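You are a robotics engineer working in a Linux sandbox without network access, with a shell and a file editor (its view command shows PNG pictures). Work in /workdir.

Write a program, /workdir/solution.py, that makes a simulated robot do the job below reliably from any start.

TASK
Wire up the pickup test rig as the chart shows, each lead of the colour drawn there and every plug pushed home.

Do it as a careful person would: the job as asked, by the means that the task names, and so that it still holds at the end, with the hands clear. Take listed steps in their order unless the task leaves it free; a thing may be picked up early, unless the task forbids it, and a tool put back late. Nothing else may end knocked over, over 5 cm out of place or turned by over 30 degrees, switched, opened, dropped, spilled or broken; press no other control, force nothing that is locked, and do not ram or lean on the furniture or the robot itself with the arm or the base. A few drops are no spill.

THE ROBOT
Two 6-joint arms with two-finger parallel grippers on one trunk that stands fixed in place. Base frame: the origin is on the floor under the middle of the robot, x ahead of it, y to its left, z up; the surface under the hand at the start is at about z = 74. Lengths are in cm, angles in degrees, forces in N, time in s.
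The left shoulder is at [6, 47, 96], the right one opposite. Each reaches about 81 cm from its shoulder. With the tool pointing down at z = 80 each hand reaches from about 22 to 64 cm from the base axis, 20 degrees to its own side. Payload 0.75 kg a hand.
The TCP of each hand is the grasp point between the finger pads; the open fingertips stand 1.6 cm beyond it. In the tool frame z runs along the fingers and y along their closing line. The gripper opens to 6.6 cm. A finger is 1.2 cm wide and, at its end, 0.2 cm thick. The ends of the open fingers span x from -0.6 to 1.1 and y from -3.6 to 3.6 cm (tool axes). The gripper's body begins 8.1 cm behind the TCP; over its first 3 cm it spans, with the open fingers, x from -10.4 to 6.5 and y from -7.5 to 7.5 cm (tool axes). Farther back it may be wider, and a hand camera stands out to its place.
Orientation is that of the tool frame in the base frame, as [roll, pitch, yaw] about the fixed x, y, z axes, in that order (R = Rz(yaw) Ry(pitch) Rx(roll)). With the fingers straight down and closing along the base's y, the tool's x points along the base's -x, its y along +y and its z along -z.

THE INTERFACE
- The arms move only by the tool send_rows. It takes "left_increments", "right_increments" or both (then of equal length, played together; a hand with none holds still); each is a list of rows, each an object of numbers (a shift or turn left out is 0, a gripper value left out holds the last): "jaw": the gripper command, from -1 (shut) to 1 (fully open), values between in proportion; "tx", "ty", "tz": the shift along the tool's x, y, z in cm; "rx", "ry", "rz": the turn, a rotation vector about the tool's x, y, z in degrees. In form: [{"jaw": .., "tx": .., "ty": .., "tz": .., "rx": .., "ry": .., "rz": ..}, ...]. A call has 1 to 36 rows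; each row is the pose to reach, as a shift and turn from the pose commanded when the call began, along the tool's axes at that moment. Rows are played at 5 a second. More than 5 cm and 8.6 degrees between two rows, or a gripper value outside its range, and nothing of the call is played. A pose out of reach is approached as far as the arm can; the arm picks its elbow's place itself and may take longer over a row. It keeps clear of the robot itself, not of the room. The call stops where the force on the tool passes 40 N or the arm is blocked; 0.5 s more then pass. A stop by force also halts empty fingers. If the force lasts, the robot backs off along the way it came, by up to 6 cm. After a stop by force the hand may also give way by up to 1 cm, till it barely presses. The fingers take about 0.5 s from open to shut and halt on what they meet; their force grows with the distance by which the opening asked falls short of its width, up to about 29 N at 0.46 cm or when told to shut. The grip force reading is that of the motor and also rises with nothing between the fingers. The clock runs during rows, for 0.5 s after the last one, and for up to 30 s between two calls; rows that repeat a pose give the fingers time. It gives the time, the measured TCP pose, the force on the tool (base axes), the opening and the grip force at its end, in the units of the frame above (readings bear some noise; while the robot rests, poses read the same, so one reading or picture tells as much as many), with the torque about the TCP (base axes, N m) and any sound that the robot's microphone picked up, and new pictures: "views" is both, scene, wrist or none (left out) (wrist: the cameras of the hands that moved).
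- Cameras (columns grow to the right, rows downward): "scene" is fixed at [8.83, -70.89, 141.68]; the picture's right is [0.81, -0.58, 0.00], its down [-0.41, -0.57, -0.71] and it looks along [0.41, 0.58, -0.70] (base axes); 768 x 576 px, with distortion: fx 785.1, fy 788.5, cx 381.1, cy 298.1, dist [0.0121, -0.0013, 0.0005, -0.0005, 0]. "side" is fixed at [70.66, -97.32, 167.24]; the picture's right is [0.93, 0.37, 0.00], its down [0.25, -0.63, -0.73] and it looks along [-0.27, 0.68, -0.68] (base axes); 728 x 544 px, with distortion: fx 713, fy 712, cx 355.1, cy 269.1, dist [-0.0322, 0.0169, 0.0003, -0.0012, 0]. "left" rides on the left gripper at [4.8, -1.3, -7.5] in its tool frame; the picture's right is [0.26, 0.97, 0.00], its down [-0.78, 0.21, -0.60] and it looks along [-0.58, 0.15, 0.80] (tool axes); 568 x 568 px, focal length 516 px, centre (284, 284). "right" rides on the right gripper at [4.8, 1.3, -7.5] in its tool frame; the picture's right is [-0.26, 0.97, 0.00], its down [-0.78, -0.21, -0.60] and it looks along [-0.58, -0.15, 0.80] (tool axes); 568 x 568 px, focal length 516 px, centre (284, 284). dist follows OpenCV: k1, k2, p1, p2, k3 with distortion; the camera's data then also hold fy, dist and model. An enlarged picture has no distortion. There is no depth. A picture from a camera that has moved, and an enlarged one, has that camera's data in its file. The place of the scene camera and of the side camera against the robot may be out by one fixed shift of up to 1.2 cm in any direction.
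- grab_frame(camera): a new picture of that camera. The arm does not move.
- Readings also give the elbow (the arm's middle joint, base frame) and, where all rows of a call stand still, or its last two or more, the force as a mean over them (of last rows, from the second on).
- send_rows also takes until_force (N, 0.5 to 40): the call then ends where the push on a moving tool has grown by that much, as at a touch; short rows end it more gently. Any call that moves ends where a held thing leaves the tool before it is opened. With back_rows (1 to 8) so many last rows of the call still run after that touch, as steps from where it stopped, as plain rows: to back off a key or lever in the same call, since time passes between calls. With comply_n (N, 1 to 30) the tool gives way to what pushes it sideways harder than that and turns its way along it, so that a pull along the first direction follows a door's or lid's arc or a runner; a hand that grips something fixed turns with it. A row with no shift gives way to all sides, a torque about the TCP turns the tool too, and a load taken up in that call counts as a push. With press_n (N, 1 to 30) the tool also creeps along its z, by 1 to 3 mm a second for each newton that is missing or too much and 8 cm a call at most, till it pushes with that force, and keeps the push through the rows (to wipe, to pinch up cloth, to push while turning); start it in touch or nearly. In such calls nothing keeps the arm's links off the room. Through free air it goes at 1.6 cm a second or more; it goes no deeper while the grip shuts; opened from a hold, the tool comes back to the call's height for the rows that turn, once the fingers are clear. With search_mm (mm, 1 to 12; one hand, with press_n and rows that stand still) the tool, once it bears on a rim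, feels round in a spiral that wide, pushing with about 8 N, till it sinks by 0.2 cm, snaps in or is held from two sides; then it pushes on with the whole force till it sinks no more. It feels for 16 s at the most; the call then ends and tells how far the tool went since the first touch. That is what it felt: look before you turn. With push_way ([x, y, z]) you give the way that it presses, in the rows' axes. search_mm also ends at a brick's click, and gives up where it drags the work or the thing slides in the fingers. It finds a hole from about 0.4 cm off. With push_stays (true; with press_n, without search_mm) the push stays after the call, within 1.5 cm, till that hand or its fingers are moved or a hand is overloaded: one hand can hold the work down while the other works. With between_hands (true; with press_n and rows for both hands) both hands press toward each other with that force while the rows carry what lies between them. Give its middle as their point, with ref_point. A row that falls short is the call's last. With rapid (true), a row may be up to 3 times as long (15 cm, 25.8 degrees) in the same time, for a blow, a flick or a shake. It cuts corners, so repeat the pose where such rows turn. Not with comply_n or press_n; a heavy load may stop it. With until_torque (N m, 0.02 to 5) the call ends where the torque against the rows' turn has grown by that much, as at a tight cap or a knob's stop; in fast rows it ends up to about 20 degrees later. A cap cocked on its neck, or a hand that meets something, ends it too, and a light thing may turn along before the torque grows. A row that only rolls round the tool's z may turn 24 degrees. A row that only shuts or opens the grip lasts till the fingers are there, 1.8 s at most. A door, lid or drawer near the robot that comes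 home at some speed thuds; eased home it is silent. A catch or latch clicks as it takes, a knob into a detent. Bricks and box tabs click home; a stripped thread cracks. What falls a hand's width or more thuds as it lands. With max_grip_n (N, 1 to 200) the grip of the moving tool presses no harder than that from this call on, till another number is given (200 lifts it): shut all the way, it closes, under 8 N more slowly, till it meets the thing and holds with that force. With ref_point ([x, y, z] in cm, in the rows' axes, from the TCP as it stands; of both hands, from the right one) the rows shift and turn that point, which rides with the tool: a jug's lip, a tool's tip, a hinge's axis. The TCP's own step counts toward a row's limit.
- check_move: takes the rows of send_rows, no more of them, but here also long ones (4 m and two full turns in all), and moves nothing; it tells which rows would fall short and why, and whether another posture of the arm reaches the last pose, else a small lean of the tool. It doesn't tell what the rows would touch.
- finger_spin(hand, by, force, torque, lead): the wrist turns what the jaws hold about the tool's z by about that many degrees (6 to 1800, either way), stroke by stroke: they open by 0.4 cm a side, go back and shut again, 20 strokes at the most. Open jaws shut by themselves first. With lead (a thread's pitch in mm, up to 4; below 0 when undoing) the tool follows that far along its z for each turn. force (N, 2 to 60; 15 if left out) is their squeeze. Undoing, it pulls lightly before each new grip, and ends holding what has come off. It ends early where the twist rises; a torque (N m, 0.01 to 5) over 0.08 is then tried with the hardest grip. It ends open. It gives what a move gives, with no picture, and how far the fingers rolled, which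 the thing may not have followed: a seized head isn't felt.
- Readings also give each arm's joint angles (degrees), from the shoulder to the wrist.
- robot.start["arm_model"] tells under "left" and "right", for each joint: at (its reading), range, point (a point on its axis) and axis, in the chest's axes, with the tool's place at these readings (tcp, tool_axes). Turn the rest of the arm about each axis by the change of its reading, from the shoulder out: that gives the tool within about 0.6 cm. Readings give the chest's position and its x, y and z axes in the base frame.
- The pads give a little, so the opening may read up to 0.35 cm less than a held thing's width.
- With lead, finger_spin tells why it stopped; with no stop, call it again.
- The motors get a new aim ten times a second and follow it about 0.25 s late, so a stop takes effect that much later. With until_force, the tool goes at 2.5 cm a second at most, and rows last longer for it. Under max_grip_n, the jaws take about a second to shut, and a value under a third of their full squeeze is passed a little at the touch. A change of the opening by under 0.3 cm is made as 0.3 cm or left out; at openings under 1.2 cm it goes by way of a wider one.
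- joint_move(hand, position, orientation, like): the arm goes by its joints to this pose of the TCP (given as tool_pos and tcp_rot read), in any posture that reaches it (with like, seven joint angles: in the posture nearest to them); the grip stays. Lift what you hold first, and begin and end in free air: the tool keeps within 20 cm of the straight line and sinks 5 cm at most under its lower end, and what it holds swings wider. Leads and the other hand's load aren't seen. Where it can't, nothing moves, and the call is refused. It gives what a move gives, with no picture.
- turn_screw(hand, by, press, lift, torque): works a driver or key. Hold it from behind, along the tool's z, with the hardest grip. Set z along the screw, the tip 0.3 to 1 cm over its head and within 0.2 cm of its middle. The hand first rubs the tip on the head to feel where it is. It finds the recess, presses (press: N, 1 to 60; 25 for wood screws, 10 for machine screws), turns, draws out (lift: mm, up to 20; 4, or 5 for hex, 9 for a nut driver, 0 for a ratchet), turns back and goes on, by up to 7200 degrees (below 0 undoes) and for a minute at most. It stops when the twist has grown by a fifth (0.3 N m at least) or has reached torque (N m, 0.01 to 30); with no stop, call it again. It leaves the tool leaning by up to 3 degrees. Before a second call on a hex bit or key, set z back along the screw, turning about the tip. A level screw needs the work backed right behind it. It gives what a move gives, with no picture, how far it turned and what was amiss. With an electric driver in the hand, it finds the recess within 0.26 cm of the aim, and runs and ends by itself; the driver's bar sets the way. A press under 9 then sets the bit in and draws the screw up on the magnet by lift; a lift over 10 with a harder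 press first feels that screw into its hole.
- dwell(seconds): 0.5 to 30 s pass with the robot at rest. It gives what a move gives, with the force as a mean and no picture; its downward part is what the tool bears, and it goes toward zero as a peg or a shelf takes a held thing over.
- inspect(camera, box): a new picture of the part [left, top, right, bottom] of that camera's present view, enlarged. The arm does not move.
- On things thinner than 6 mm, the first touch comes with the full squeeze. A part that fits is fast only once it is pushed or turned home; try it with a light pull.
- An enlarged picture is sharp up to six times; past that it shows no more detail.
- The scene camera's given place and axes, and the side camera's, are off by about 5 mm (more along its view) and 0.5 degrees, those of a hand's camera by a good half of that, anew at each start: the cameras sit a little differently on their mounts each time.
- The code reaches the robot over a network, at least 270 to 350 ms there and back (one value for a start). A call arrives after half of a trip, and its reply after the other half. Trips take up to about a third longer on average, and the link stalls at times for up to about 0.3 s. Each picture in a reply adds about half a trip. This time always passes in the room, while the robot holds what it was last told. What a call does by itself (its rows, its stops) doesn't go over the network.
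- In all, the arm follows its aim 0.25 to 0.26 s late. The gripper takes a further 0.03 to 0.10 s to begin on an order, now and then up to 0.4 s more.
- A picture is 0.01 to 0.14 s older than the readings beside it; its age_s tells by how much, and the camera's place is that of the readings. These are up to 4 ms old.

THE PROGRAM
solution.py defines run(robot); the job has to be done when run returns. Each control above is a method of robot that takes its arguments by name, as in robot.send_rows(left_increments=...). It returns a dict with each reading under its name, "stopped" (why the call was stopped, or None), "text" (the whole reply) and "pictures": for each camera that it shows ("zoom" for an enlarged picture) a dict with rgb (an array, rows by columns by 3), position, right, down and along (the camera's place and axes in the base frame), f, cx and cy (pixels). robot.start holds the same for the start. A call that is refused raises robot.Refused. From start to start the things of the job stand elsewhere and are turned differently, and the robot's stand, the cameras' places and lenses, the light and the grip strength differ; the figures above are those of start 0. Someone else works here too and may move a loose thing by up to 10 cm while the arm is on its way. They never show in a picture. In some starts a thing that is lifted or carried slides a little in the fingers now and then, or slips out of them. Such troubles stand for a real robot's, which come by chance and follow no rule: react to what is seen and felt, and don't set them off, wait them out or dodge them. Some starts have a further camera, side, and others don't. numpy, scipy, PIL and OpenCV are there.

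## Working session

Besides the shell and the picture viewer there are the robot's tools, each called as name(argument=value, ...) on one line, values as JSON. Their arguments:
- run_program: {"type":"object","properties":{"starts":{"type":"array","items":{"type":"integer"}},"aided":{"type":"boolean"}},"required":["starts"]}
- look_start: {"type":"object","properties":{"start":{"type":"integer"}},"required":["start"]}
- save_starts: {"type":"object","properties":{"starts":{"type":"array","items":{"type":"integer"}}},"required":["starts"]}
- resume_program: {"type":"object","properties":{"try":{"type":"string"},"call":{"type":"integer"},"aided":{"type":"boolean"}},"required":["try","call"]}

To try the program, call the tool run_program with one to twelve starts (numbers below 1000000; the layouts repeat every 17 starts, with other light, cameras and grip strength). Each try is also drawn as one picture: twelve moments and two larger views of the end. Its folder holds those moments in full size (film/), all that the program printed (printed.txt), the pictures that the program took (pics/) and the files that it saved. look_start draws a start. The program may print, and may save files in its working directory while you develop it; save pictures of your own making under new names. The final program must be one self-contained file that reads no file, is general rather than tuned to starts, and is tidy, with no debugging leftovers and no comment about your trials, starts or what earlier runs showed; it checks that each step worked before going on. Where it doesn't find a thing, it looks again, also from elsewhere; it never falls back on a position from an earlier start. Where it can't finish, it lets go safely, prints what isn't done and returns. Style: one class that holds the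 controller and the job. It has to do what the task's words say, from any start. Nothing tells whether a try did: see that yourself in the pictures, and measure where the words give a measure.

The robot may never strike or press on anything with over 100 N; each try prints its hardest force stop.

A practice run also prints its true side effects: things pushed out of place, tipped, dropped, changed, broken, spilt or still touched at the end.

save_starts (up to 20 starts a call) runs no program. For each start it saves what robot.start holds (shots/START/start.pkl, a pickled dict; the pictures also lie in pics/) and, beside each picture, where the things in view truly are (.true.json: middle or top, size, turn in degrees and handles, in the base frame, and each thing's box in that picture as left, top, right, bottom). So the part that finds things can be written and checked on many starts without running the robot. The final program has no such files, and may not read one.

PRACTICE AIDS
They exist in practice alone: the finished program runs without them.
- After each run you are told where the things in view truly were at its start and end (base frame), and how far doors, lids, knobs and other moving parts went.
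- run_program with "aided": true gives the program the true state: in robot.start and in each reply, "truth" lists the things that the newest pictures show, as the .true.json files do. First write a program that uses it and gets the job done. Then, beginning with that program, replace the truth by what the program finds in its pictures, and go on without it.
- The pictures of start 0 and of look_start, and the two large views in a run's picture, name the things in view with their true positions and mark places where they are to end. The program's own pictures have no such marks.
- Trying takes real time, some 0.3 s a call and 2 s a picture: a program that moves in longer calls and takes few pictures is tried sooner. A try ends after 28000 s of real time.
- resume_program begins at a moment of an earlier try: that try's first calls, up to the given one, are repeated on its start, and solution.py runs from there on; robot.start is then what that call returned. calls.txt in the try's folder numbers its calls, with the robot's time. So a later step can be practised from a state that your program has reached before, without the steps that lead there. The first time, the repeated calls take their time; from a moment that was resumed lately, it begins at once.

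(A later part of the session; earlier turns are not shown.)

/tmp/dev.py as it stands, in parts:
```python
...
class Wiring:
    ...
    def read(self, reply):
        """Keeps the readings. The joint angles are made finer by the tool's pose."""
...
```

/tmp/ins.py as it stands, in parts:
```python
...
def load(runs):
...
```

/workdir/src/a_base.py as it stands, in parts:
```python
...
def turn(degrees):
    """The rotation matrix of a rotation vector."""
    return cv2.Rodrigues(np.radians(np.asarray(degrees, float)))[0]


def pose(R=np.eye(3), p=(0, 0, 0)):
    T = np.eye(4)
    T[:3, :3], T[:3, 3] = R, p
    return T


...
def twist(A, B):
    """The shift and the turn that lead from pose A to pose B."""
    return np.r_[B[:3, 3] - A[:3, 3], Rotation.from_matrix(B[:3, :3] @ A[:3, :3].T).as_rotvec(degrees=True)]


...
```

```bash
cd /workdir/src; sed -n 700,1060p c_class.py
```

```text
    def find_tip(self, hand, socket, azimuth):
        """Lowers the plug toward the socket and sees how it sits in the fingers. Gives its tip in the tool frame,
        and the last view."""
        arm, colour = self.arms[hand], self.lead.colour
        for _ in range(3):
            before, R = arm.plug, self.standing(hand, socket, azimuth)
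            tip = before.middle + before.axis * (BODY + PIN[colour])
            views = [self.look(hand, self.goto(hand, R, socket + UP * z, tip, pace=2.5, hold=2, views='wrist'))
                     for z in (4.8, 3.1, 1.6)]
            self.check(hand)
            plug = held_plug(views[::-1], colour, before)
            say('  in hand', views[-1].n, plug.middle, 'was', before.middle, 'tilt', tilt_of(plug.axis), tilt_of(before.axis), plug.score)  #dev
            if -18 < tilt_of(plug.axis) - TILT < 13:
                arm.plug = SimpleNamespace(middle=plug.middle, axis=unit(plug.axis * [1, 0, 1]))
                if abs(tilt_of(plug.axis) - tilt_of(before.axis)) < 7:
                    return plug.middle + plug.axis * (BODY + PIN[colour]), views[-1]
            self.shift(hand, UP * 9)
        arm.plug, arm.askew = plug, True
        raise RuntimeError('the plug has turned in the fingers')

    def stroke(self, hand, p, tip, wrist, touch=True):
        """Goes up and comes down on p with the wrist still. The three big joints slide all the way, so that their
        friction is known and the tip lands where it should. Gives where it got to."""
        arm = self.arms[hand]
        q = self.place(hand, np.r_[arm.q[:3], wrist.q], p, tip)
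        above = self.place(hand, q, p + UP * 1.2, tip)
        run_up = above - DOWNWARD * [.9, 2.4, 2.2, 0, 0, 0]
        path = [above + (above - q) * .7, run_up, run_up, *np.linspace(run_up, above, 4)[1:],
                *np.linspace(above, q, 4)[1:]]
        if touch:
            path += list(np.linspace(q, self.place(hand, q, p - UP * .35, tip) + strain(hand, q, tip, -4 * UP), 5)[1:])
        path = path + np.r_[(sag(hand, q) + arm.bias + DOWNWARD * FRICTION)[:3], wrist.command - wrist.q]
        self.steer(hand, [(arm.command + path[0] + (above - q) * .7) / 2, *path])
        arm.way[:3] = DOWNWARD[:3]
        if not touch:
            arm.bias[:3] += (q - arm.q)[:3].clip(-1, 1)
        return self.at(hand, tip)

    def find_hole(self, hand, socket, tip, azimuth, before):
        """Sets the tip down beside the hole, sees the way from there, and feels for the hole. Gives the hole, or None
        if it is not found or the plug has slid since the view before."""
        arm, R = self.arms[hand], self.standing(hand, socket, azimuth)
        along = unit(R @ (tip - arm.mounts[0][:3, 3]) * LEVEL)
        across = np.cross(UP, along)
        self.loc = loc = lambda e: np.array([e @ along, e @ across, e[2]])  #dev
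        aim = socket + across * .9 * SIDE[hand]
        self.goto(hand, R, aim + UP * 1.8, tip, pace=2)
        wrist = SimpleNamespace(q=arm.q[3:], command=arm.command[3:])
        for _ in range(2):
            if length(self.stroke(hand, aim + UP, tip, wrist, False) - aim - UP) < .4:
                break
        for _ in range(3):
            p = self.stroke(hand, aim, tip, wrist)
            if p[2] > aim[2] - .3:
                break
            aim[2] = p[2]
        view = self.look(hand)
        seen_tip = moved(view.tool, tip)
        hole, drift = p + hit(view, hole_pixel(view, socket), seen_tip[2]) - seen_tip, (aim - p) * LEVEL * .7
        say('  ref', view.n, 'stroke err', loc(p - aim), 'hole', loc(hole - socket), 'seen', loc(hit(view, hole_pixel(view, socket), TOP) - socket))  #dev
        say('   slip', plug_slip(before, view, arm.plug))  #dev
        if abs(hole[2] - socket[2]) > .8 or plug_slip(before, view, arm.plug) > .06:
            return None
        cells = grid((0, 0, 0), (.8, .5, 0), .04)
        odds = (1 + (cells[:, 0] / .2) ** 2 + (cells[:, 1] / .1) ** 2) ** -2.5
        cells = hole + cells @ [along, across, UP]
        near = np.exp(-.5 * (length(cells[:, None] - cells) / .12) ** 2)
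        for k in range(4):
            aim = cells[(near @ odds).argmax()]
            p = self.stroke(hand, aim + drift, tip, wrist)
            say('  try', loc(aim - hole)[:2], 'got', loc(p - hole))  #dev
            if .07 < hole[2] - p[2] < .22:
                self.press(hand, p, tip, self.tool(hand)[:3, :3], -5 * UP)
            self.check(hand)
            slip = plug_slip(view, self.look(hand), arm.plug)
            say('   slip', slip, self.nview)  #dev
            if hole[2] - self.at(hand, tip)[2] - slip >= .2:
                return np.r_[self.at(hand, tip)[:2], hole[2] - slip]
            if slip > .06:
                break
            odds *= 1 - .85 * np.exp(-(length((cells - p) * LEVEL) / .11) ** 4)
            drift = drift + (aim - p) * LEVEL * max(.3, 1 / (k + 2))
        return None

    def press(self, hand, hole, point, R, force, **options):
        """Pushes with this force over the hole, with a slow to and fro that gets the joints past their friction."""
        q = self.solve(hand, R, np.r_[hole[:2], self.at(hand, point)[2]], point, reach=59.98, gap=-2)
        if q is None or abs(q - self.arms[hand].q).max() > 30:
            return None
        rest = q + sag(hand, q) + self.arms[hand].bias + strain(hand, q, point, force)
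        swing = (DOWNWARD * FRICTION + strain(hand, q, point, 4 * R[:, 2])) * -np.sign(force[2])
        reply = self.steer(hand, [rest + swing * k for k in (-.5, -1, -1, -.3, .3, .6, .8, 1)], **options); say('   press', -force[2], 'tilt', tilt_of(-UP @ R), self.loc(self.at(hand, point) - hole), 'F', self.loc(np.array(self.reading[hand + '_contact_force'])), self.arms[hand].width); return reply  #dev
        return self.steer(hand, [rest + swing * k for k in (-.5, -1, -1, -.3, .3, .6, .8, 1)], **options)

    def push(self, hand, hole, tip, R, force, rock, roll, **options):
        """Pushes the plug down, with the hand turned about its tip. A long pin leans less than a short one."""
        rock = min(rock / PIN[self.lead.colour], 66 - slant_of(R[:, 2]))
        R = turn(np.cross(R[:, 1], UP) * roll * SIDE[hand] - R[:, 1] * rock) @ R
        return self.press(hand, hole, tip, R, -force * UP, **options)

    def push_home(self, hand, hole, tip, R):
        """Goes through the pushes till the plug snaps in, or the hand has slid too deep or off the hole."""
        with suppress(RuntimeError):
            for push in HOME_PUSHES:
                self.push(hand, hole, tip, R, *push)
                if self.snapped:
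                    self.push(hand, hole, tip, R, *push)
                off = self.at(hand, tip) - hole
                if self.snapped or -off[2] > PIN[self.lead.colour] + .15 or length(off * LEVEL) > .7:
                    break
        self.ease(hand)

    def draw_out(self, hand, point, R, height):
        """Pulls, harder and harder, till a point of the tool has risen to this height."""
        start = self.at(hand, point)
        for force in PULLS:
            self.press(hand, start, point, R, UP * force)
            if self.at(hand, point)[2] > height:
                self.ease(hand)
                self.shift(hand, UP * 3)
                return self.check(hand)
        self.ease(hand)
        raise RuntimeError('the plug is stuck')

    def push_by_sleeve(self, hand, hole, R):
        """Takes the plug by its sleeve, so that the fingertips bear on the end of its body, and pushes."""
        height, self.arms[hand].grasp = 2 * BODY + .95, None
        for _ in range(3):
            self.grip(hand, 2)
            self.goto(hand, R, hole + UP * (height + .5), CORNER, pace=1.5)
            self.settle(hand, hole + UP * height, CORNER, .1)
            width = self.grip(hand, 0)
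            say('  sleeve', height, width, self.look(hand).n)  #dev
            if .4 < width < .8:
                tip = CORNER - R[2] * (2 * BODY + PIN[self.lead.colour] - .3)
                self.push(hand, hole, tip, R, *FIRST_PUSHES[0])
                return self.push_home(hand, hole, tip, R)
            height += .45 if width > .8 else -.35 if width > .3 else -.55

    def begin(self, hand, hole, tip, R):
        """Pushes lightly. Tells whether the pin went into the hole, rather than the plug through the fingers."""
        before = self.look(hand)
        for push in FIRST_PUSHES:
            after = self.look(hand, self.push(hand, hole, tip, R, *push, views='wrist'))
            slip = plug_slip(before, after, self.arms[hand].plug)
            say('   shift', int(round(slip / .018)), self.nview)  #dev
            if slip > .15 and not self.snapped:
                break
            if self.snapped or hole[2] - self.at(hand, tip)[2] > PIN[self.lead.colour] - .8:
                return True
        return False

    def enter(self, hand, name, azimuth):
        """Gets the pin well into the socket's hole. Gives the plug's tip and the tool's orientation. What the hole
        is off along the camera's line of sight is an error of the tip, which the camera can't tell."""
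        socket = self.socket(name)
        for _ in range(4):
            tip, view = self.find_tip(hand, socket, azimuth)
            hole = self.find_hole(hand, socket, tip, azimuth, view)
            if hole is None:
                say('  NO ENTRY')  #dev
                self.shift(hand, UP * 3)
                continue
            R, sight = self.tool(hand)[:3, :3], unit(tip - view.mount[:3, 3])
            error = sight * ((hole - socket) @ R @ sight)
            self.holes[name], tip = hole - R @ error, tip - error
            if self.begin(hand, self.holes[name], tip, R):
                return tip, R
            say('  SHALLOW')  #dev
            self.draw_out(hand, tip, R, self.holes[name][2] + .2)
            del self.holes[name]
        self.arms[hand].askew = True
        raise RuntimeError(f'the plug does not go into {name}')

    def carry(self, hand, socket, azimuth):
        """A hand takes its plug to above the socket, while the other keeps its end of the lead out of the way."""
        arm, other = self.arms[hand], OTHER[hand]
        helped, R = bool(self.arms[other].grasp), self.standing(hand, socket, azimuth)
        paths = {hand: self.path(hand, R, socket + UP * 7, via=[socket + UP * (24 if helped else 12)])}
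        if helped:
            R = self.carrying(other)
            p = self.within_reach(other, R, socket + heading(-105 * SIDE[hand]) * 9 + UP * 19, PINCH)
            paths[other] = self.path(other, R, p, PINCH, [p + UP * 10])
        arm.askew = helped
        self.travel(paths)
        say('  carried', self.at(hand) - socket - UP * 7, [self.reading[h + '_contact_force'] for h in paths])  #dev
        if length(self.at(hand) - socket - UP * 7) > 2:
            raise RuntimeError('the cord is caught')
        arm.askew = False
        if helped:
            self.check(other)

    def plug_in(self, hand, name):
        """A hand puts its plug into this socket and pushes it home."""
        socket, azimuth = self.socket(name), self.approach(hand, name)
        self.carry(hand, socket, azimuth)
        self.snapped = False
        tip, R = self.enter(hand, name, azimuth)
        self.push_home(hand, self.holes[name], tip, R)
        say('  corner', self.at(hand, CORNER)[2] - self.holes[name][2])  #dev
        R, back = lean(azimuth, TILT), -heading(azimuth)
        for _ in range(2):
            if not self.snapped:
                self.push_by_sleeve(hand, self.holes[name], R)
        if not self.snapped:
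            raise RuntimeError(f'the plug does not snap into {name}')
        self.home.add(name)
        self.arms[hand].grasp = None
        self.grip(hand, 2.2)
        self.shift(hand, UP * 4 + back * 4, pace=2)
        self.goto(hand, R, socket + UP * 13 + back * 10)
        if self.arms[OTHER[hand]].grasp != 'cord':
            self.shift(hand, UP * 15 + back * 2)

    def unplug(self, name):
        """The worker draws the plug out of this socket again, and keeps it."""
        lead, hand, hole = self.lead, self.lead.worker, self.holes[name]
        azimuth, middle = self.approach(hand, name), hole + UP * (BODY if name in self.home else BODY + .5)
        R, back, aim = lean(azimuth, TILT), -heading(azimuth), middle + UP * .15
        if self.solve(hand, R, aim + (UP + back) * 3) is None:
            back = UP
        self.withdraw(hand)
        if all(socket in self.holes for socket in lead.sockets):
            self.withdraw(OTHER[hand])
        self.goto(hand, R, aim + (UP + back) * 3, via=[aim + UP * 26 + back * 3], near=NEUTRAL, turned_at=.6, width=3)
        self.goto(hand, R, aim, pace=1.5)
        self.settle(hand, aim, GRASP, .1)
        self.home.discard(name)
        self.shut(hand, 'plug', SimpleNamespace(middle=middle, axis=-UP))
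        lead.carried = True
        if self.arms[hand].width > .8:
            self.draw_out(hand, GRASP, R, aim[2] + PIN[lead.colour])
        del self.holes[name]
        self.check(hand)

    # ------------------------------------------------------------ the job

    def next_step(self):
        """Does what has to come next, by what the sockets and the hands hold. A helper that holds a plug well puts
        it in itself. A lead whose second plug has got away is taken out again by its first one."""
        lead = self.lead
        worker, helper = self.arms[lead.worker], self.arms[lead.helper]
        taken = [name for name in lead.sockets if name in self.holes]
        free = [name for name in lead.sockets if name not in taken]
        proud = [name for name in taken if name not in self.home]
        say(' step', lead.colour, taken, proud, worker.grasp, helper.grasp, 'call', self.calls, 't', self.reading['time']); self.dump()  #dev
        if proud or (taken and not worker.grasp and not helper.grasp):
            self.unplug((proud or taken)[0])
        elif taken and not worker.grasp and helper.grasp == 'cord':
            self.take_second(*taken, *free)
        elif taken:
            hand = lead.worker if worker.grasp else lead.helper
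            if not self.arms[hand].askew:
                self.plug_in(hand, *free)
            elif hand == lead.worker:
                self.hand_back(*taken, *free)
            else:
                self.withdraw(hand)
        elif not worker.grasp and not helper.grasp:
            self.fetch()
        elif not worker.grasp:
            self.take_first()
        elif not helper.grasp:
            self.hand_cord()
        elif helper.grasp == 'plug' and (helper.askew or not self.approaches(lead.helper, free[1])):
            self.let_down(lead.helper)
        elif worker.askew:
            self.let_down(lead.worker)
        else:
            self.plug_in(lead.worker, free[0])

    def regroup(self):
        """After a step went wrong: finds out what the hands still hold, and gets the empty ones out of the way."""
        for hand, arm in self.arms.items():
            with suppress(RuntimeError, self.robot.Refused):
                self.check(hand)
            if not arm.grasp:
                with suppress(RuntimeError, self.robot.Refused):
                    self.withdraw(hand)

    def lay(self, hand):
        """Lays the lead that hangs from this hand out beside the rig, where one has been taken away."""
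        x, y, z = self.lanes.get(hand, self.rig[0]), self.rig[1], self.at(hand)[2]
        R, far, near = lean(FACING[hand], 30), y + 36 * SIDE[hand], y + 24 * SIDE[hand]
        low = self.within_reach(hand, R, np.array([x, near, TABLE + 3]))
        self.goto(hand, R, low, via=[(x, far, z), (x, far, TABLE + 22)], turned_at=.5)

    def put_down(self):
        """Lets go of the lead close above the table, or above the rig if one end of it is in a socket."""
        lead = self.lead
        loose, lead.carried = not any(name in self.holes for name in lead.sockets), False
        with suppress(RuntimeError, self.robot.Refused):
            if loose and all(arm.grasp for arm in self.arms.values()):
                self.let_down(lead.worker)
        for hand, arm in self.arms.items():
            with suppress(RuntimeError, self.robot.Refused):
                if arm.grasp and loose:
                    self.lay(hand)
                elif arm.grasp:
                    self.shift(hand, UP * (TOP + 8 - self.at(hand)[2]))
            with suppress(RuntimeError, self.robot.Refused):
                self.withdraw(hand)

    def wire(self, colour, first, second, side):
        """Puts in one lead. The worker does the plugging; it is the hand on the lead's side if that reaches."""
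        worker = side if self.approaches(side, first) and self.approaches(side, second) else OTHER[side]
        self.lead = SimpleNamespace(colour=colour, sockets=(first, second), side=side, worker=worker,
                                    helper=OTHER[worker], carried=False, tried=[])
        self.resumed()  #dev
        say('==', self.lead, 't', self.reading['time'])  #dev
        troubles = []
        while not self.home >= {first, second}:
            try:
                self.next_step()
            except (RuntimeError, self.robot.Refused) as trouble:
                print(f'{colour} lead: {trouble}')
                say('FAIL', trouble, 'call', self.calls, [arm.width for arm in self.arms.values()]); self.shot()  #dev
                troubles.append(str(trouble)[:40])
                self.regroup()
                if len(troubles) == 12:
                    return self.put_down()
                if troubles.count(troubles[-1]) % 3 == 0:
                    self.put_down()
        self.shot()  #dev

    def check_rig(self):
        """Looks for sockets that have lost their plug."""
        sightings = dict.fromkeys(self.holes, 0)
        for view in self.views_of_rig():
            spots = empty_sockets(view, self.rig)
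            places = hit(view, spots[spots[:, 2] > 2.5, :2], TOP)
            for name in sightings:
                sightings[name] += (length(places - self.socket(name)) < .5).any()
        say('check', sum(sightings.values()), [name for name in sightings if sightings[name]])  #dev
        self.holes = {name: hole for name, hole in self.holes.items() if sightings[name] < 2}
        self.home &= set(self.holes)

    def work(self):
        try:
            self.prepare()
            for _ in range(2):
                for colour, first, second, side in CHART:
                    if not self.home >= {first, second}:
                        self.wire(colour, first, second, side)
                self.check_rig()
                if self.home == set(SOCKETS):
                    break
        except (RuntimeError, self.robot.Refused) as trouble:
            print(f'stopped: {trouble}')
        for hand in SIDE:
            with suppress(RuntimeError, self.robot.Refused):
                self.withdraw(hand)
        for name in SOCKETS:
            if name not in self.home:
                print(f'not done: {name} has no plug pushed home')


def run(robot):
    Wiring(robot).work()
```

```bash
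cd /workdir; ls runs/ | tail -3; ls runs/054* | head -30; d=$(ls -d runs/054*/*109* 2>/dev/null || ls -d runs/054*109*); echo $d; tail -40 $d/say.txt | cut -c1-220; cat src/d_dev.py; cat src/a_base.py | sed -n 1,120p
```

```text
054_start118
054_start48
054_start58
runs/054_start102:
calls.txt
film
film.png
log.pkl
pics
printed.txt
say.txt
shots
solution.py
states
views

runs/054_start103:
calls.txt
film
film.png
log.pkl
pics
printed.txt
say.txt
shots
solution.py
states
views

runs/054_start104:
calls.txt
film
film.png
runs/054_start109
   press 13.0 tilt 50.50 [-0.12 -0.08 -1.39] F [-8.54 3.4 19. ] 1.09
  corner 0.74
 step black ['selector out'] [] None cord call 1050 t 2537.4
  hanging [390, 391] [([4.9, 4.67, -1.22], [0.05, 0.22, -0.97], 0.76)]
  take -30 1.22 392
  take 20 1.16 393
  take -5 1.09 394
   slide 0.5 moved [-0.1 -0.09 0.12] slip 0.0 1.19 2.5 396
   slide 0.7 moved [-0.18 -0.16 0.22] slip 0.0 1.19 2.9 397
   slide 0.89 moved [-0.11 -0.15 0.47] slip 0.21 1.19 2.9 398
   slide 1.09 moved [-0.07 -0.12 0.72] slip 0.42 1.19 2.6 399
  seated 1.09 0.42 400
 step black ['selector out'] [] plug None call 1088 t 2608.9
  approach volume in 75.56 50.56
  carried [0.16 -0.13 -0.16] [[-2.2, -2.8, 1.7]]
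  in hand 403 [0.43 -0.04 1.34] was [0.3 -0. 1.24] tilt 51.95 50.07 0.73
  ref 404 stroke err [0.14 -0.09 -0.01] hole [0.29 0.01 -0.01] seen [0.27 0. 0. ]
   slip 0.0
  try [0. 0.] got [-0. -0.01 -0.35]
   slip 0.0 405
   press 6.0 tilt 52.67 [-0.01 -0.03 -0.74] F [-2.97 -0.15 6.2 ] 1.09
   shift 0 407
   press 11.0 tilt 54.10 [-0.02 -0.02 -0.95] F [-6.36 2.02 15.3 ] 1.09
   TEXT ['heard: snap']
   press 13.0 tilt 56.24 [0.02 -0.03 -1.34] F [-1. 1.1 14.2] 1.09
   press 13.0 tilt 56.24 [0.03 -0.04 -1.34] F [-7.33 2.27 18.1 ] 1.09
  corner 0.81
  shot 16
== namespace(colour='red', sockets=('battery', 'amp power'), side='left', worker='left', helper='right', carried=False, tried=[]) t 2652.6
 step red [] [] None None call 1109 t 2652.6
  table views [408, 409, 410]
  found [([51.18, 33.59, 74.6 ], [-0.36, -0.93, 0. ], 0.61), ([47.52, 34.8, 74.6 ], [-0.35, -0.94, 0. ], 0.6)]
  option -9.0 [47.52 34.8 74.6 ] left
  pick view 411 [([0.01, 0.01, 0. ], 0.64)]
  pick view 412 [([-0.02, 0.03, 0. ], 0.65)]
  closed 0.2 opening 3.4 at [8.92 6.12 1.16] tilt 53.55
FAIL the left hand does not have the plug call 1121 [0.2, 2.18]
  shot 17
CAPPED
home 12 2696.3


# ---- development only
import pickle, os, re, time, copy
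np.set_printoptions(precision=2, suppress=True, linewidth=200)
def say(*a):
    t=re.sub(r'np\.(?:float|int)\d+\(([^)]*)\)',r'\1',' '.join(map(str,a))); t=re.sub(r'array\((\[[^]]*\])\)',r'\1',t); t=re.sub(r'(\.\d\d)\d+',r'\1',t); t=re.sub(r'(?<=\S) +',' ',t).replace('[ ','[').replace(' ,',',')
    with open('say.txt','a') as f: print(t,file=f)
class Dev(Wiring):
    STATE=('arms','rig','holes','home','lead','lanes')
    SHOTS=True
    def __init__(s,robot):
        s.log=[('start',{},s.strip(robot.start))]; s.calls=0; s.nview=0; s.nshot=0; s.fixed={}; s.old=None; s.truth=robot.start.get('truth')
        s.loc=lambda e:e
        for h in SIDE:
            if h not in robot.start.setdefault('pictures',{}): robot.start['pictures'][h]=robot.grab_frame(camera=h)['pictures'][h]; s.calls+=1
        Wiring.__init__(s,robot)
    def strip(s,o):
        o=dict(o); o['pictures']={c:{k:v for k,v in p.items() if k!='rgb'} for c,p in o.get('pictures',{}).items()}; return o
    def call(s,name,**k):
        try: o=Wiring.call(s,name,**k)
        except s.robot.Refused as e: s.calls+=1; raise
        s.calls+=1; s.log.append((name,k,s.strip(o)))
        if o.get('truth'): s.truth=o['truth']
        if 'time' in o:
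            odd=[l[:110] for l in o['text'].split('\n') if 'reach' in l or not l.startswith(('left','right','time','chest','stops so','truth'))]
            if odd and name!='joint_move': say('   TEXT',odd)
        return o
    def keep(s,v,hand):
        s.nview+=1; v.n=s.nview; v.hand=hand; os.makedirs('views',exist_ok=True)
        pickle.dump(dict(v.__dict__,rgb=None,call=s.calls,truth=s.truth),open(f'views/{v.n:03d}.pkl','wb')); cv2.imwrite(f'views/{v.n:03d}.png',v.rgb[:,:,::-1])
    def dump(s):
        d={k:getattr(s,k) for k in s.STATE}; d['arms']={h:SimpleNamespace(**dict(a.__dict__,sightings=[],mounts=a.mounts[:1]+a.mounts[-30:])) for h,a in s.arms.items()}; d['calls']=s.calls
        os.makedirs('states',exist_ok=True); pickle.dump(d,open(f'states/{s.calls:04d}.pkl','wb'))
    def restore(s,f):
        d=pickle.load(open(f,'rb')); s.calls+=d.pop('calls'); s.__dict__.update(d); s.read(s.robot.start); s.old=s.lead; s.prepare=lambda:None
    def resumed(s):
        if s.old is not None and s.old.sockets==s.lead.sockets: s.lead=s.old; s.old=None
    def save(s): pickle.dump(s.log,open('log.pkl','wb'))
    def shot(s,p=None,half=26,cam='side'):
        if not s.SHOTS: return
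        p=np.r_[s.rig,86] if p is None else p
        if cam not in s.fixed:
            try: s.fixed[cam]=make_view(s.call('grab_frame',camera=cam)['pictures'][cam])
            except s.robot.Refused: s.fixed[cam]=None
        if s.fixed[cam] is None: return s.shot(p,half,'scene')
        v=s.fixed[cam]; uv=project(v,p); r=half*v.f[0]/length(p-v.T[:3,3]); H,W=v.rgb.shape[:2]; r=min(r,H/2-1)
        uv=np.clip(uv,r,[W-r,H-r]); im=s.call('inspect',camera=cam,box=[int(x) for x in (*(uv-r),*(uv+r))])['pictures']['zoom']['rgb']
        s.nshot+=1; os.makedirs('shots',exist_ok=True); cv2.imwrite(f'shots/{s.nshot:03d}.png',cv2.resize(im[:,:,::-1],(640,640),interpolation=cv2.INTER_AREA)); say('  shot',s.nshot)
    MOST=7; fails=0
    def regroup(s):
        s.fails+=1
        if s.fails>s.MOST: raise KeyboardInterrupt
        Wiring.regroup(s)
    def work(s):
        try: Wiring.work(s)
        except KeyboardInterrupt: say('CAPPED')
"""Wires up the pickup test rig with two arms.

For each lead one hand picks up a plug, and the other pinches the cord near the second plug, so that this hangs
ready. The first hand puts its plug in, takes the hanging one and puts that in too. The hand cameras find the things
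and check the steps; a hole is found by sight and touch, and a plug is home when it has snapped in.
Lengths are in cm, angles in degrees, forces in N.
"""
import re
from contextlib import suppress
from functools import partial
from itertools import product
from types import SimpleNamespace

import cv2
import numpy as np
from scipy.ndimage import maximum_filter
from scipy.optimize import least_squares
from scipy.spatial.transform import Rotation

# The chart: colour, the two sockets, and the hand on whose side they lie. Far sockets come first.
CHART = [('yellow', 'middle pickup', 'selector middle', 'left'),
         ('blue', 'neck pickup', 'selector neck', 'left'),
         ('green', 'bridge pickup', 'selector bridge', 'right'),
         ('black', 'tone out', 'amp in', 'left'),
         ('black', 'tone in', 'volume out', 'right'),
         ('black', 'selector out', 'volume in', 'right'),
         ('red', 'battery', 'amp power', 'left')]
PIN = {'yellow': 1.4, 'blue': 1.4, 'green': 1.4, 'black': 1.4, 'red': 1.0}
BODY = 1.3  # half the length of a plug's body

# The rig, from its middle. A box is its x, y, half length, half width and top.
TABLE, TOP = 74.0, 78.2
SOCKETS = {'neck pickup': (10.6, 11), 'middle pickup': (10.6, 0), 'bridge pickup': (10.6, -11),
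           'selector neck': (0, 3.6), 'selector middle': (0, -1.2), 'selector bridge': (0, -6),
           'selector out': (0, -12), 'battery': (0, 12.5), 'amp power': (-10.8, 13.4), 'amp in': (-10.8, 8.6),
           'tone out': (-10.8, 2.4), 'tone in': (-10.8, -2.4), 'volume out': (-10.8, -8.6), 'volume in': (-10.8, -13.4)}
BOXES = [(0, 0, 16.5, 17.5, 75.2), (0, -4.4, 3.5, 10.9, TOP), (0, 12.5, 3.5, 3.1, TOP)] + [
    (x, y, length, width, top) for y in (-11, 0, 11)
    for x, length, width, top in ((-10.5, 3.6, 4.7, TOP), (10.8, 3.7, 4.7, TOP), (13.5, .9, 3.6, TOP + 1))]

# The arms. Joint vectors leave out the third reading, which never moves.
SIDE = {'left': 1, 'right': -1}
OTHER = {'left': 'right', 'right': 'left'}
SHOULDER = {'left': np.array([6, 47, 96.]), 'right': np.array([6, -47, 96.])}
FACING = {'left': -70, 'right': 70}  # the azimuth in which a hand points when it works with the other one
SENSE = {'left': np.array([-1, 1, 1, -1, 1, -1]), 'right': np.ones(6)}
UPPER_ARM, FOREARM, HAND_LENGTH = np.array([5.955, 0, 30]), 30.0, 19.975
LOWEST, HIGHEST = np.array([-171, -100, 6, -171, -101, -171]), np.array([171, 67.5, 174, 171, 122, 171])
NEUTRAL = np.array([0, 0, 0, 0, 60, 0])
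STIFFNESS = np.array([1.8, 5.3, 4.6, 1, 1, .5])  # N m for each degree between command and joint
FRICTION = np.array([.1, .68, .42, .2, .22, .25])  # degrees that a moving joint trails its command
SAG = np.array([0, -.14, -.11, -.8, -.3, 0])  # degrees of command for each N m of weight
DOWNWARD = np.array([1, 1, -1, 0, 0, 0])  # the way that the big joints slide in a stroke
LIKELY_ERRORS = np.array([.5, .25, .25, 3, 3, 3,  # of the joints' readings
                          .25, .25, .25, .3, .3, .3,  # of the camera's mount: turn and shift
                          .3, .3, .7, 3, 3, 1])  # of the arm's stand against the rig
STEEP = (-25, -15, -5, 5, 15)  # tilts of the tool at which its camera looks down

# Pushes on a plug: the force, and by how much the hand rocks back and rolls aside. A plug goes home only when it
# stands straight, and the load tends to tip it forward.
FIRST_PUSHES = ((6, 3, 0), (9, 5, 1), (9, 9, 1), (9, 0, 0), (11, 5, -1))
HOME_PUSHES = ((11, 5, 1), (13, 8, 1), (13, 3, 1), (14, 11, 1), (14, 6, 3), (15, 0, 0), (15, 6, -1.5), (16, 14, 1),
               (17, 9, 1), (18, 4, 1), (20, 7, 0), (22, 2, 1))
PULLS = (3, 6, 9, 12, 15, 18, 20, 22, 24, 26, 28, 30, 30)

# Places in the tool frame. A plug is held at TILT to the fingers, its pin on the camera's side; a cord at CORD_TILT.
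TILT, CORD_TILT, OPEN = 50, 70, 6.6
GRASP, TABLE_GRASP = np.array([.05, 0, 1]), np.array([.15, 0, 1.25])
PINCH, CORNER = np.array([.2, 0, .4]), np.array([.75, 0, 1.55])
FINGER = ((1.65, -.3, .88, .3), (-1.5, -1, 1.55, 1.3), (-5, -1.6, 2.4, 3.5))  # z, span of x, thickness
HAND = np.array([p for x0, x1, y, z0, z1 in ((-3, 3, 7.6, -11.1, -8.1), (-10.4, 6.5, 2.3, -12, -8.1),
                                             (-1.5, 2, 4.2, -8.1, -4.5), (-3.5, 3.5, 3.5, -20, -12))
                 for p in product(np.linspace(x0, x1, 8), np.linspace(-y, y, 7), (z0, z1))])
UP, ACROSS, LEVEL = np.array([0, 0, 1.]), np.array([0, 1., 0]), np.array([1, 1, 0.])


# ---------------------------------------------------------------- geometry

def length(v):
    return np.linalg.norm(v, axis=-1)


def unit(v):
    return np.asarray(v, float) / length(v)[..., None]


def turn(degrees):
    """The rotation matrix of a rotation vector."""
    return cv2.Rodrigues(np.radians(np.asarray(degrees, float)))[0]


def pose(R=np.eye(3), p=(0, 0, 0)):
    T = np.eye(4)
    T[:3, :3], T[:3, 3] = R, p
    return T


def inverse(T):
    return pose(T[:3, :3].T, -T[:3, :3].T @ T[:3, 3])


def moved(T, points):
    return np.asarray(points) @ T[:3, :3].T + T[:3, 3]


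def twist(A, B):
    """The shift and the turn that lead from pose A to pose B."""
    return np.r_[B[:3, 3] - A[:3, 3], Rotation.from_matrix(B[:3, :3] @ A[:3, :3].T).as_rotvec(degrees=True)]


def heading(azimuth):
    return turn(UP * azimuth)[:, 0]


def azimuth_of(d):
    return np.degrees(np.arctan2(d[1], d[0]))


def tilt_of(axis):
    return np.degrees(np.arctan2(axis[0], axis[2]))
```

```bash
cd /workdir; sed -n 120,275p src/a_base.py; python3 - <<'E'
import pickle,numpy as np
np.set_printoptions(precision=2,suppress=True,linewidth=200)
L=pickle.load(open('runs/054_start109/log.pkl','rb'))
for i in range(len(L)-14,len(L)):
    n,k,o=L[i]
    if 'time' in o:
        print(i,n,len(k.get('left_increments',[])),o['time'],o['left_tool_pos'],o['left_tcp_rot'],o['left_joint angles'],o['left_contact_force'],o['left_gripper_width'],o['stopped'])
    else: print(i,n)
E
```

```text
    return np.degrees(np.arctan2(axis[0], axis[2]))


def lean(azimuth, tilt):
    """The tool points toward the azimuth, by tilt from straight down; above 0 the camera is underneath."""
    return turn(UP * azimuth) @ turn(ACROSS * -tilt) @ np.diag([-1., 1, -1])


def grasp_frame(axis, closing, tilt=TILT):
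    """The tool's orientation that has a thing's axis at this tilt to the fingers and closes across it."""
    closing = unit(closing - axis * (closing @ axis))
    return np.c_[np.cross(closing, axis), closing, axis] @ turn(ACROSS * -tilt)


def taking(axis, azimuth, slant):
    """The tool's orientation toward the azimuth in which it takes a hanging plug, rolled by at least this slant."""
    across = heading(azimuth + 90)
    aside = axis @ across
    return grasp_frame(unit(axis + across * np.copysign(max(np.radians(slant) - abs(aside), 0), aside)), across)


def upright(axis, azimuth):
    """The tool's orientation toward the azimuth that has this axis of the tool frame point straight down."""
    across = unit(np.cross(UP, axis))
    return lean(azimuth, 90) @ np.array([axis, across, np.cross(axis, across)])


def slant_of(axis):
    return np.degrees(np.arccos(-axis[2]))


def square_to(axis):
    """Two directions at right angles to each other and to the axis."""
    return np.linalg.svd(axis[None])[2][1:]


def grid(centre, half, step):
    spans = [c + np.arange(-(h // step), h // step + 1) * step for c, h in zip(centre, half)]
    return np.stack(np.meshgrid(*spans), -1).reshape(-1, 3)


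def between(points, at, places):
    """Linear interpolation between the rows of points, which stand at these places."""
    return np.array([np.interp(at, places, column) for column in np.transpose(points)]).T


def inward(first, second):
    """Whether the second socket lies nearer to the robot than the first."""
    return SOCKETS[second][0] < SOCKETS[first][0]


def finger_points(width):
    """Points on the surface of both fingers at this opening."""
    slices = between(FINGER, np.linspace(0, 2, 7), range(3))
    return np.array([(x, side * (width / 2 + y), z) for side in (-1, 1) for z, x0, x1, thick in slices
                     for x in (x0, x1) for y in (-.04, thick)])


# ---------------------------------------------------------------- the arm's model

def links(hand, q):
    """The joints' axes, a point on each, and the tool's pose."""
    frames = [np.eye(3)]
    for angle, axis in zip(q * SENSE[hand], (UP, ACROSS, ACROSS, UP, ACROSS, UP)):
        frames.append(frames[-1] @ turn(axis * angle))
    axes = np.array([R[:, k] for R, k in zip(frames, (2, 1, 1, 2, 1, 2))]) * SENSE[hand][:, None]
    elbow = SHOULDER[hand] + frames[2] @ UPPER_ARM
    wrist = elbow + frames[3][:, 2] * FOREARM
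    return axes, np.repeat([SHOULDER[hand], elbow, wrist], 2, 0), pose(frames[6], wrist + frames[6][:, 2] * HAND_LENGTH)


def forward(hand, q):
    return links(hand, q)[2]


def postures(hand, T):
    """Both postures of the wrist that give this pose, and how far the wrist is from the shoulder."""
    w = T[:3, 3] - HAND_LENGTH * T[:3, 2] - SHOULDER[hand]
    upper, crook = length(UPPER_ARM), np.arctan2(UPPER_ARM[0], UPPER_ARM[2])
    bend = np.arccos(np.clip((w @ w - upper ** 2 - FOREARM ** 2) / (2 * upper * FOREARM), -1, 1))
    rise = np.arctan2(length(w[:2]), w[2]) - np.arctan2(FOREARM * np.sin(bend), upper + FOREARM * np.cos(bend))
    arm = np.degrees([np.arctan2(w[1], w[0]), rise - crook, bend + crook])
    W = (turn(UP * arm[0]) @ turn(ACROSS * (arm[1] + arm[2]))).T @ T[:3, :3]
    wrist = np.degrees([np.arctan2(W[1, 2], W[0, 2]), np.arccos(np.clip(W[2, 2], -1, 1)),
                        np.arctan2(W[2, 1], -W[2, 0])])
    flipped = (wrist * [1, -1, 1] + [0, 180, 0]) % 360 - 180
    return [np.r_[arm, end] * SENSE[hand] for end in (wrist, flipped)], length(w)


def jacobian(hand, q, point=(0, 0, 0)):
    """The shift of a point of the tool, and the tool's turn, for a degree of each joint."""
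    axes, pivots, T = links(hand, q)
    return np.r_[np.radians(np.cross(axes, moved(T, point) - pivots)).T, axes.T]


def sag(hand, q):
    """What the command has to add to a posture for the arm's own weight."""
    axes, pivots, T = links(hand, q)
    shoulder, elbow, wrist = pivots[::2]
    masses = [(.8, shoulder + .7 * (elbow - shoulder), 1), (.35, elbow + .35 * (wrist - elbow), 2),
              (.42, elbow + .83 * (wrist - elbow), 3), (.75, moved(T, [-.7, 0, -.53 * HAND_LENGTH]), 5)]
    torque = sum((np.cross(place - pivots, -UP * 9.81 * kg) * axes).sum(1) * (np.arange(6) <= last)
                 for kg, place, last in masses)
    return SAG * torque / 100


def strain(hand, q, point, force):
    """What the command has to add to a posture for this point of the tool to push with this force."""
    return np.degrees(jacobian(hand, q, point)[:3].T @ force) / 100 / STIFFNESS


def platform_gap(hand, q):
    """How far the hand stays from the robot's own platform."""
    x, _, z = moved(forward(hand, q), HAND).T
    return np.maximum(x - 17.2, z - 83.5).min()


def offset(x):
    return pose(turn(x[:3]), x[3:])


def stand(errors):
    """The small motion that takes an arm's own frame into that of the rig."""
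    middle = pose(p=(45, 0, TOP))
    return middle @ offset(errors[12:]) @ inverse(middle)


def true_camera(hand, view, errors):
    return stand(errors) @ forward(hand, view.q + errors[:6]) @ view.mount @ offset(errors[6:12])


def row(hand, start, q):
    """The row that leads from one joint command to another."""
    step = twist(pose(), inverse(forward(hand, start)) @ forward(hand, q))
    return dict(zip(('tx', 'ty', 'tz', 'rx', 'ry', 'rz'), step.tolist()))


def rows_needed(hand, path, pace):
    """The share of a row that each step of a path takes, at this many cm to a row."""
    poses = [forward(hand, q) for q in path]
    steps = np.array([twist(A, B) for A, B in zip(poses, poses[1:])])
    return np.max([length(steps[:, :3]) / pace, length(steps[:, 3:]) / 7.5, abs(np.diff(path, axis=0)).max(1) / 12], 0)


def paced(paths, pace):
    """The hands' paths, which run in step, cut into rows that begin and end gently."""
    paths = {hand: between(path, np.linspace(0, 1, 61), np.linspace(0, 1, len(path))) for hand, path in paths.items()}
    marks = np.r_[0, np.cumsum(np.max([rows_needed(hand, path, pace) for hand, path in paths.items()], 0) + 1e-6)]
    cuts = np.linspace(0, marks[-1], int(marks[-1]) + 2)[1:]
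    if len(cuts) > 2:
        cuts = np.r_[cuts[0] / 2, cuts[:-1], (cuts[-2] + 2 * cuts[-1]) / 3, cuts[-1]]
    return {hand: between(path, cuts, marks) for hand, path in paths.items()}
1109 inspect
1110 send_rows 24 2658.9 [34.86, 36.39, 96.59] [180.0, -21.1, 157.8] [20.5, 7.0, 0.0, 102.1, -0.6, 92.0, -1.6] [-1.6, 1.7, -2.6] 6.6 None
1111 send_rows 9 2661.8 [47.46, 35.29, 98.01] [179.7, -22.4, 162.8] [16.1, 31.5, 0.0, 62.2, -0.7, 108.7, -1.3] [-7.7, 2.5, -2.6] 6.6 None
1112 send_rows 8 2664.5 [57.54, 35.05, 97.13] [-179.9, -10.0, 165.1] [13.2, 51.3, 0.0, 25.9, -0.2, 112.9, -1.8] [-11.5, 2.7, -3.1] 6.6 None
1113 send_rows 18 2678.1 [51.86, 38.53, 81.67] [-174.0, -36.8, -114.6] [-3.8, 41.4, 0.0, 83.1, 37.0, 73.0, 46.9] [-6.8, -1.6, 0.7] 3.4 None
1114 send_rows 7 2683.6 [51.95, 38.71, 78.76] [-173.5, -36.3, -114.4] [-3.9, 44.4, 0.0, 83.7, 37.6, 69.4, 44.5] [3.6, -0.4, 0.7] 3.4 None
1115 send_rows 2 2685.7 [53.61, 37.59, 76.56] [-173.4, -36.2, -115.7] [-2.4, 50.0, 0.0, 77.3, 37.6, 69.8, 45.2] [-6.5, -1.3, 1.7] 3.4 None
1116 send_rows 2 2687.0 [53.67, 37.52, 76.63] [-172.9, -36.4, -116.3] [-2.4, 50.0, 0.0, 77.2, 37.8, 69.9, 44.7] [-1.4, 1.3, -2.3] 3.4 None
1117 send_rows 2 2688.2 [53.98, 37.55, 76.45] [-172.5, -36.2, -116.4] [-2.4, 50.5, 0.0, 76.4, 37.9, 69.7, 44.7] [-5.9, -0.6, 2.4] 3.4 None
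1118 send_rows 4 2689.8 [52.01, 38.5, 75.88] [-179.3, -36.4, -116.0] [-2.5, 51.3, 0.0, 75.9, 33.2, 74.3, 46.3] [-4.0, 0.3, 1.3] 3.4 None
1119 send_rows 3 2691.5 [51.9, 38.53, 75.88] [-179.6, -36.5, -115.9] [-2.5, 51.4, 0.0, 75.9, 33.1, 74.6, 46.4] [-5.2, -0.5, 1.7] 0.2 None
1120 send_rows 4 2693.2 [56.42, 41.36, 76.84] [-177.3, -33.6, -118.2] [-4.7, 57.0, 0.0, 60.5, 29.7, 81.2, 48.2] [-8.5, -1.2, 1.1] 0.2 None
1121 send_rows 11 2696.3 [62.4, 42.95, 90.32] [-159.8, -23.5, -125.1] [-6.3, 46.3, 0.0, 53.2, 31.0, 81.2, 47.8] [12.8, 1.6, -1.0] 0.2 None
1122 inspect
```

```bash
cd /workdir; cat > /tmp/sync.py <<'E'
import pickle,numpy as np,sys
exec(open('/workdir/src/a_base.py').read())
np.set_printoptions(precision=1,suppress=True,linewidth=200)
L=pickle.load(open(f'runs/{sys.argv[1]}/log.pkl','rb'))
hand=sys.argv[2]; a,b=int(sys.argv[3]),int(sys.argv[4])
P=lambda o: pose(Rotation.from_euler('xyz',o[hand+'_tcp_rot'],degrees=True).as_matrix(),o[hand+'_tool_pos'])
C=None
for i,(n,k,o) in enumerate(L):
    if 'time' not in o: continue
    if n=='joint_move' and k['hand']==hand: C=pose(Rotation.from_euler('xyz',k['orientation'],degrees=True).as_matrix(),k['position'])
    r=k.get(hand+'_increments')
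    if r and C is not None:
        l=r[-1]; C=C@pose(turn([l['rx'],l['ry'],l['rz']]),[l['tx'],l['ty'],l['tz']])
        cut=o['stopped'] or 'out of reach' in o['text']
        if a<=i<=b: print(i,len(r),o['time'],np.array(o[hand+'_tool_pos']),'cmd-act',twist(P(o),C),o['stopped'],'CUT' if cut else '',o[hand+'_gripper_width'],list(k)[:-1])
        if cut: C=P(o)
E
python3 /tmp/sync.py 054_start109 left 1000 1122
```

```text
1019 17 2457.1 [39.3  7.5 99.4] cmd-act [-2.5 -3.5  3.6 -4.   1.3  1.7] None  6.6 ['views']
1020 15 2461.2 [ 47.4  11.3 100.1] cmd-act [-2.2 -3.3  2.5 -3.2  1.6  2. ] None  6.6 ['views']
1021 15 2471.2 [42.5  7.4 98.5] cmd-act [-2.6 -3.5  3.6 -4.   1.1  1.9] None  6.6 ['views']
1022 14 2475.1 [48.2 10.2 99.1] cmd-act [-2.1 -3.4  2.4 -3.1  1.7  2.1] None  6.6 ['views']
1023 7 2481.5 [ 48.    6.8 104.2] cmd-act [-2.4 -3.   3.7 -3.7  0.8  2.3] None  6.6 []
1024 8 2483.9 [ 49.8   0.5 105.9] cmd-act [-1.7 -3.   3.1 -3.6  1.5  2.3] None  6.6 []
1025 2 2485.1 [ 51.1   1.  105.6] cmd-act [-1.7 -2.9  3.  -3.4  1.7  2.2] None  6.6 []
1026 2 2486.4 [ 51.3   0.9 105.4] cmd-act [-1.8 -2.9  2.9 -3.4  1.7  2.3] None  6.6 []
1027 3 2488.2 [ 51.3   0.9 105.4] cmd-act [-1.8 -2.9  2.9 -3.4  1.5  2.1] None  0.27 []
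1028 9 2490.9 [ 47.3   6.9 113.6] cmd-act [-2.  -2.5  4.4 -4.1  0.3  2.1] None  0.27 []
1030 14 2495.3 [51.5  8.6 97.3] cmd-act [-2.5 -3.3  1.9 -2.9  2.1  2.4] None  0.27 ['right_increments']
1051 7 2539.7 [48.4  2.4 95.6] cmd-act [-2.1 -3.6  2.8 -3.2  1.3  2.1] None  0.27 []
1086 3 2604.0 [48.7  2.4 95.3] cmd-act [-2.4 -3.7  3.2 -3.5  1.4  1.8] None  2.99 []
1087 7 2606.3 [50.1 11.9 95.3] cmd-act [-2.6 -3.3  3.2 -3.4  0.9  2. ] None  2.99 []
1088 9 2608.9 [ 51.   23.1 105.3] cmd-act [-2.9 -2.8  2.3 -3.2  0.9  2. ] None  2.99 []
1110 24 2658.9 [34.9 36.4 96.6] cmd-act [-3.3 -4.1  1.8 -2.6  1.6  2. ] None  6.6 ['views']
1111 9 2661.8 [47.5 35.3 98. ] cmd-act [-3.1 -3.4  1.1 -3.1  1.8  2.4] None  6.6 ['views']
1112 8 2664.5 [57.5 35.  97.1] cmd-act [-3.3 -3.   1.  -2.7  1.6  2.4] None  6.6 ['views']
1113 18 2678.1 [51.9 38.5 81.7] cmd-act [-3.8 -3.8  0.8 -2.4  1.7  2.3] None  3.4 ['views']
1114 7 2683.6 [52.  38.7 78.8] cmd-act [-4.1 -4.2  0.9 -2.6  1.5  2.1] None  3.4 ['views']
1115 2 2685.7 [53.6 37.6 76.6] cmd-act [-4.  -4.1  0.8 -2.6  1.4  2. ] None  3.4 []
1116 2 2687.0 [53.7 37.5 76.6] cmd-act [-3.5 -4.   1.7 -2.3  0.2  2.2] None  3.4 []
1117 2 2688.2 [54.  37.5 76.5] cmd-act [-3.7 -4.   0.8 -2.3  1.4  2.2] None  3.4 []
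1118 4 2689.8 [52.  38.5 75.9] cmd-act [-4.2 -4.1  0.8 -2.3  1.9  1.8] None  3.4 []
1119 3 2691.5 [51.9 38.5 75.9] cmd-act [-4.  -4.1  0.8 -2.3  1.7  1.9] None  0.2 []
1120 4 2693.2 [56.4 41.4 76.8] cmd-act [-4.  -3.9  0.6 -2.2  1.6  1.7] None  0.2 []
1121 11 2696.3 [62.4 43.  90.3] cmd-act [-3.7 -3.2  1.8 -2.3 -0.2  1.7] None  0.2 []
```

```bash
cd /workdir; python3 /tmp/sync.py 054_start109 left 0 1019 | awk '{print}' > /tmp/o.txt; python3 - <<'E'
import re
prev=0
L=open('/tmp/o.txt').read().split('\n')
for i,l in enumerate(L):
    m=re.search(r'cmd-act \[([^]]*)\]',l)
    if not m: continue
    v=[float(x) for x in m.group(1).split()]
    d=sum(x*x for x in v[:2])**.5
    if d>2.5 and prev<=2.5: print('\n'.join(x[:150] for x in L[i-3:i+3])); print()
    prev=d
E
```

```text
882 9 2124.5 [47.8  3.7 98.3] cmd-act [ 0.3  0.   1.2 -0.7 -1.  -0.1] None  0.0 []
886 12 2145.8 [50.9  0.7 96. ] cmd-act [ 0.6 -0.2  1.9 -1.8 -1.9  0.9] None  0.0 []
906 11 2197.1 [55.1  7.1 92.9] cmd-act [-1.2 -1.9  4.9 -4.2 -0.8  4. ] None  0.0 []
936 2 2266.1 [54.5  6.6 93.5] cmd-act [-2.  -3.   4.5 -4.5 -0.1  2.9] None  0.0 []
940 7 2286.4 [54.9  7.6 92.9] cmd-act [-1.8 -2.7  3.  -3.6  1.3  3.1] None  0.0 []
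982 3 2350.7 [55.6  8.3 92.8] cmd-act [-2.5 -3.4  3.1 -3.7  0.9  2. ] None  2.99 []
```

```bash
cd /workdir; python3 - <<'E'
import pickle,numpy as np
np.set_printoptions(precision=2,suppress=True,linewidth=200)
L=pickle.load(open('runs/054_start109/log.pkl','rb'))
for i in list(range(884,890))+list(range(904,908))+list(range(934,942)):
    n,k,o=L[i]
    if 'time' in o:
        odd=[l[:150] for l in o['text'].split('\n') if 'reach' in l or not l.startswith(('left','right','time','chest','truth'))]
        print(i,n,[x[0] for x in k if 'incr' in x],o['time'],o['left_tool_pos'],o['left_joint angles'],o['left_contact_force'],o['stopped'],odd)
    else: print(i,n)
E
grep -n "call 8[7-9]\|call 9[0-9]" runs/054_start109/say.txt | cut -c1-200
```

```text
884 send_rows ['r'] 2129.1 [47.85, 3.67, 98.33] [27.8, 44.4, 0.0, 63.1, 76.1, 75.5, -108.3] [-7.4, 3.5, -0.7] None []
885 send_rows ['r'] 2132.8 [47.88, 3.7, 98.34] [27.8, 44.4, 0.0, 63.0, 76.1, 75.5, -108.3] [-6.3, 2.7, -0.5] None []
886 send_rows ['l'] 2145.8 [50.85, 0.7, 95.96] [37.7, 48.9, 0.0, 39.5, 29.3, 70.0, -20.2] [-11.9, 9.7, -5.1] None []
887 grab_frame
888 send_rows ['r'] 2149.7 [50.88, 0.65, 95.97] [37.7, 49.0, 0.0, 39.3, 29.3, 69.9, -20.2] [-11.4, 8.4, -4.8] None []
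889 send_rows ['r'] 2153.3 [50.89, 0.6, 95.95] [37.8, 49.0, 0.0, 39.2, 29.3, 69.9, -20.2] [-9.5, 6.7, -3.5] None []
904 send_rows ['r'] 2187.1 [53.51, 3.7, 94.62] [34.4, 49.9, 0.0, 39.3, 28.0, 70.5, -26.1] [-3.9, 2.2, -1.1] None ['stops so far: 1']
905 send_rows ['r'] 2194.0 [53.53, 3.68, 94.61] [34.4, 50.0, 0.0, 39.2, 28.0, 70.5, -26.1] [-3.3, 2.2, -1.8] None ['stops so far: 1']
906 send_rows ['l'] 2197.1 [55.14, 7.08, 92.89] [31.8, 52.8, 0.0, 35.3, 24.4, 76.3, 23.9] [0.2, -1.3, -6.0] None ['stops so far: 1']
907 grab_frame
934 send_rows ['r'] 2260.1 [55.12, 7.21, 93.48] [31.8, 52.1, 0.0, 35.6, 24.2, 76.5, 23.9] [-1.1, -1.4, -4.0] None ['right hand out of reach, approached as far as the arm can: row 9 (row 9: joint 6 at its end (1 is at the shoulder); short by 1.4 cm and 8.0 degrees)', 'stops so far: 1']
935 send_rows ['r'] 2264.8 [55.06, 7.14, 93.57] [31.9, 52.0, 0.0, 35.6, 24.2, 76.5, 23.9] [-2.0, -1.9, -3.9] None ['stops so far: 1']
936 send_rows ['l'] 2266.1 [54.53, 6.62, 93.51] [32.3, 51.2, 0.0, 37.5, 25.2, 75.2, 24.7] [13.4, -8.5, -0.5] None ['stops so far: 1']
937 grab_frame
938 send_rows ['r'] 2272.3 [54.48, 6.57, 93.65] [32.3, 50.9, 0.0, 37.7, 25.2, 75.1, 24.7] [8.8, -6.7, -0.1] None ['stops so far: 1']
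939 send_rows ['r'] 2275.8 [54.43, 6.55, 93.74] [32.4, 50.8, 0.0, 37.8, 25.2, 75.1, 24.7] [7.0, -6.0, -1.9] None ['stops so far: 1']
940 send_rows ['l'] 2286.4 [54.94, 7.6, 92.94] [28.7, 54.5, 0.0, 34.6, 34.5, 79.3, 40.0] [-0.3, -0.5, -0.9] None ['stops so far: 1']
941 grab_frame
54: step yellow ['middle pickup'] [] plug None call 92 t 272.8
457: step black ['tone in'] [] None cord call 881 t 2121.8
463:FAIL stopped in row 3 (right hand): the arm was blocked (hand on the other arm); the commanded pose is now the measured one call 899 [0.0, 3.6]
465: step black ['tone in'] [] None cord call 905 t 2194.0
470:FAIL the right hand does not reach that far call 927 [0.0, 3.67]
474: step black ['tone in'] [] None cord call 935 t 2264.8
489: step black ['tone in'] [] plug None call 984 t 2355.1
```

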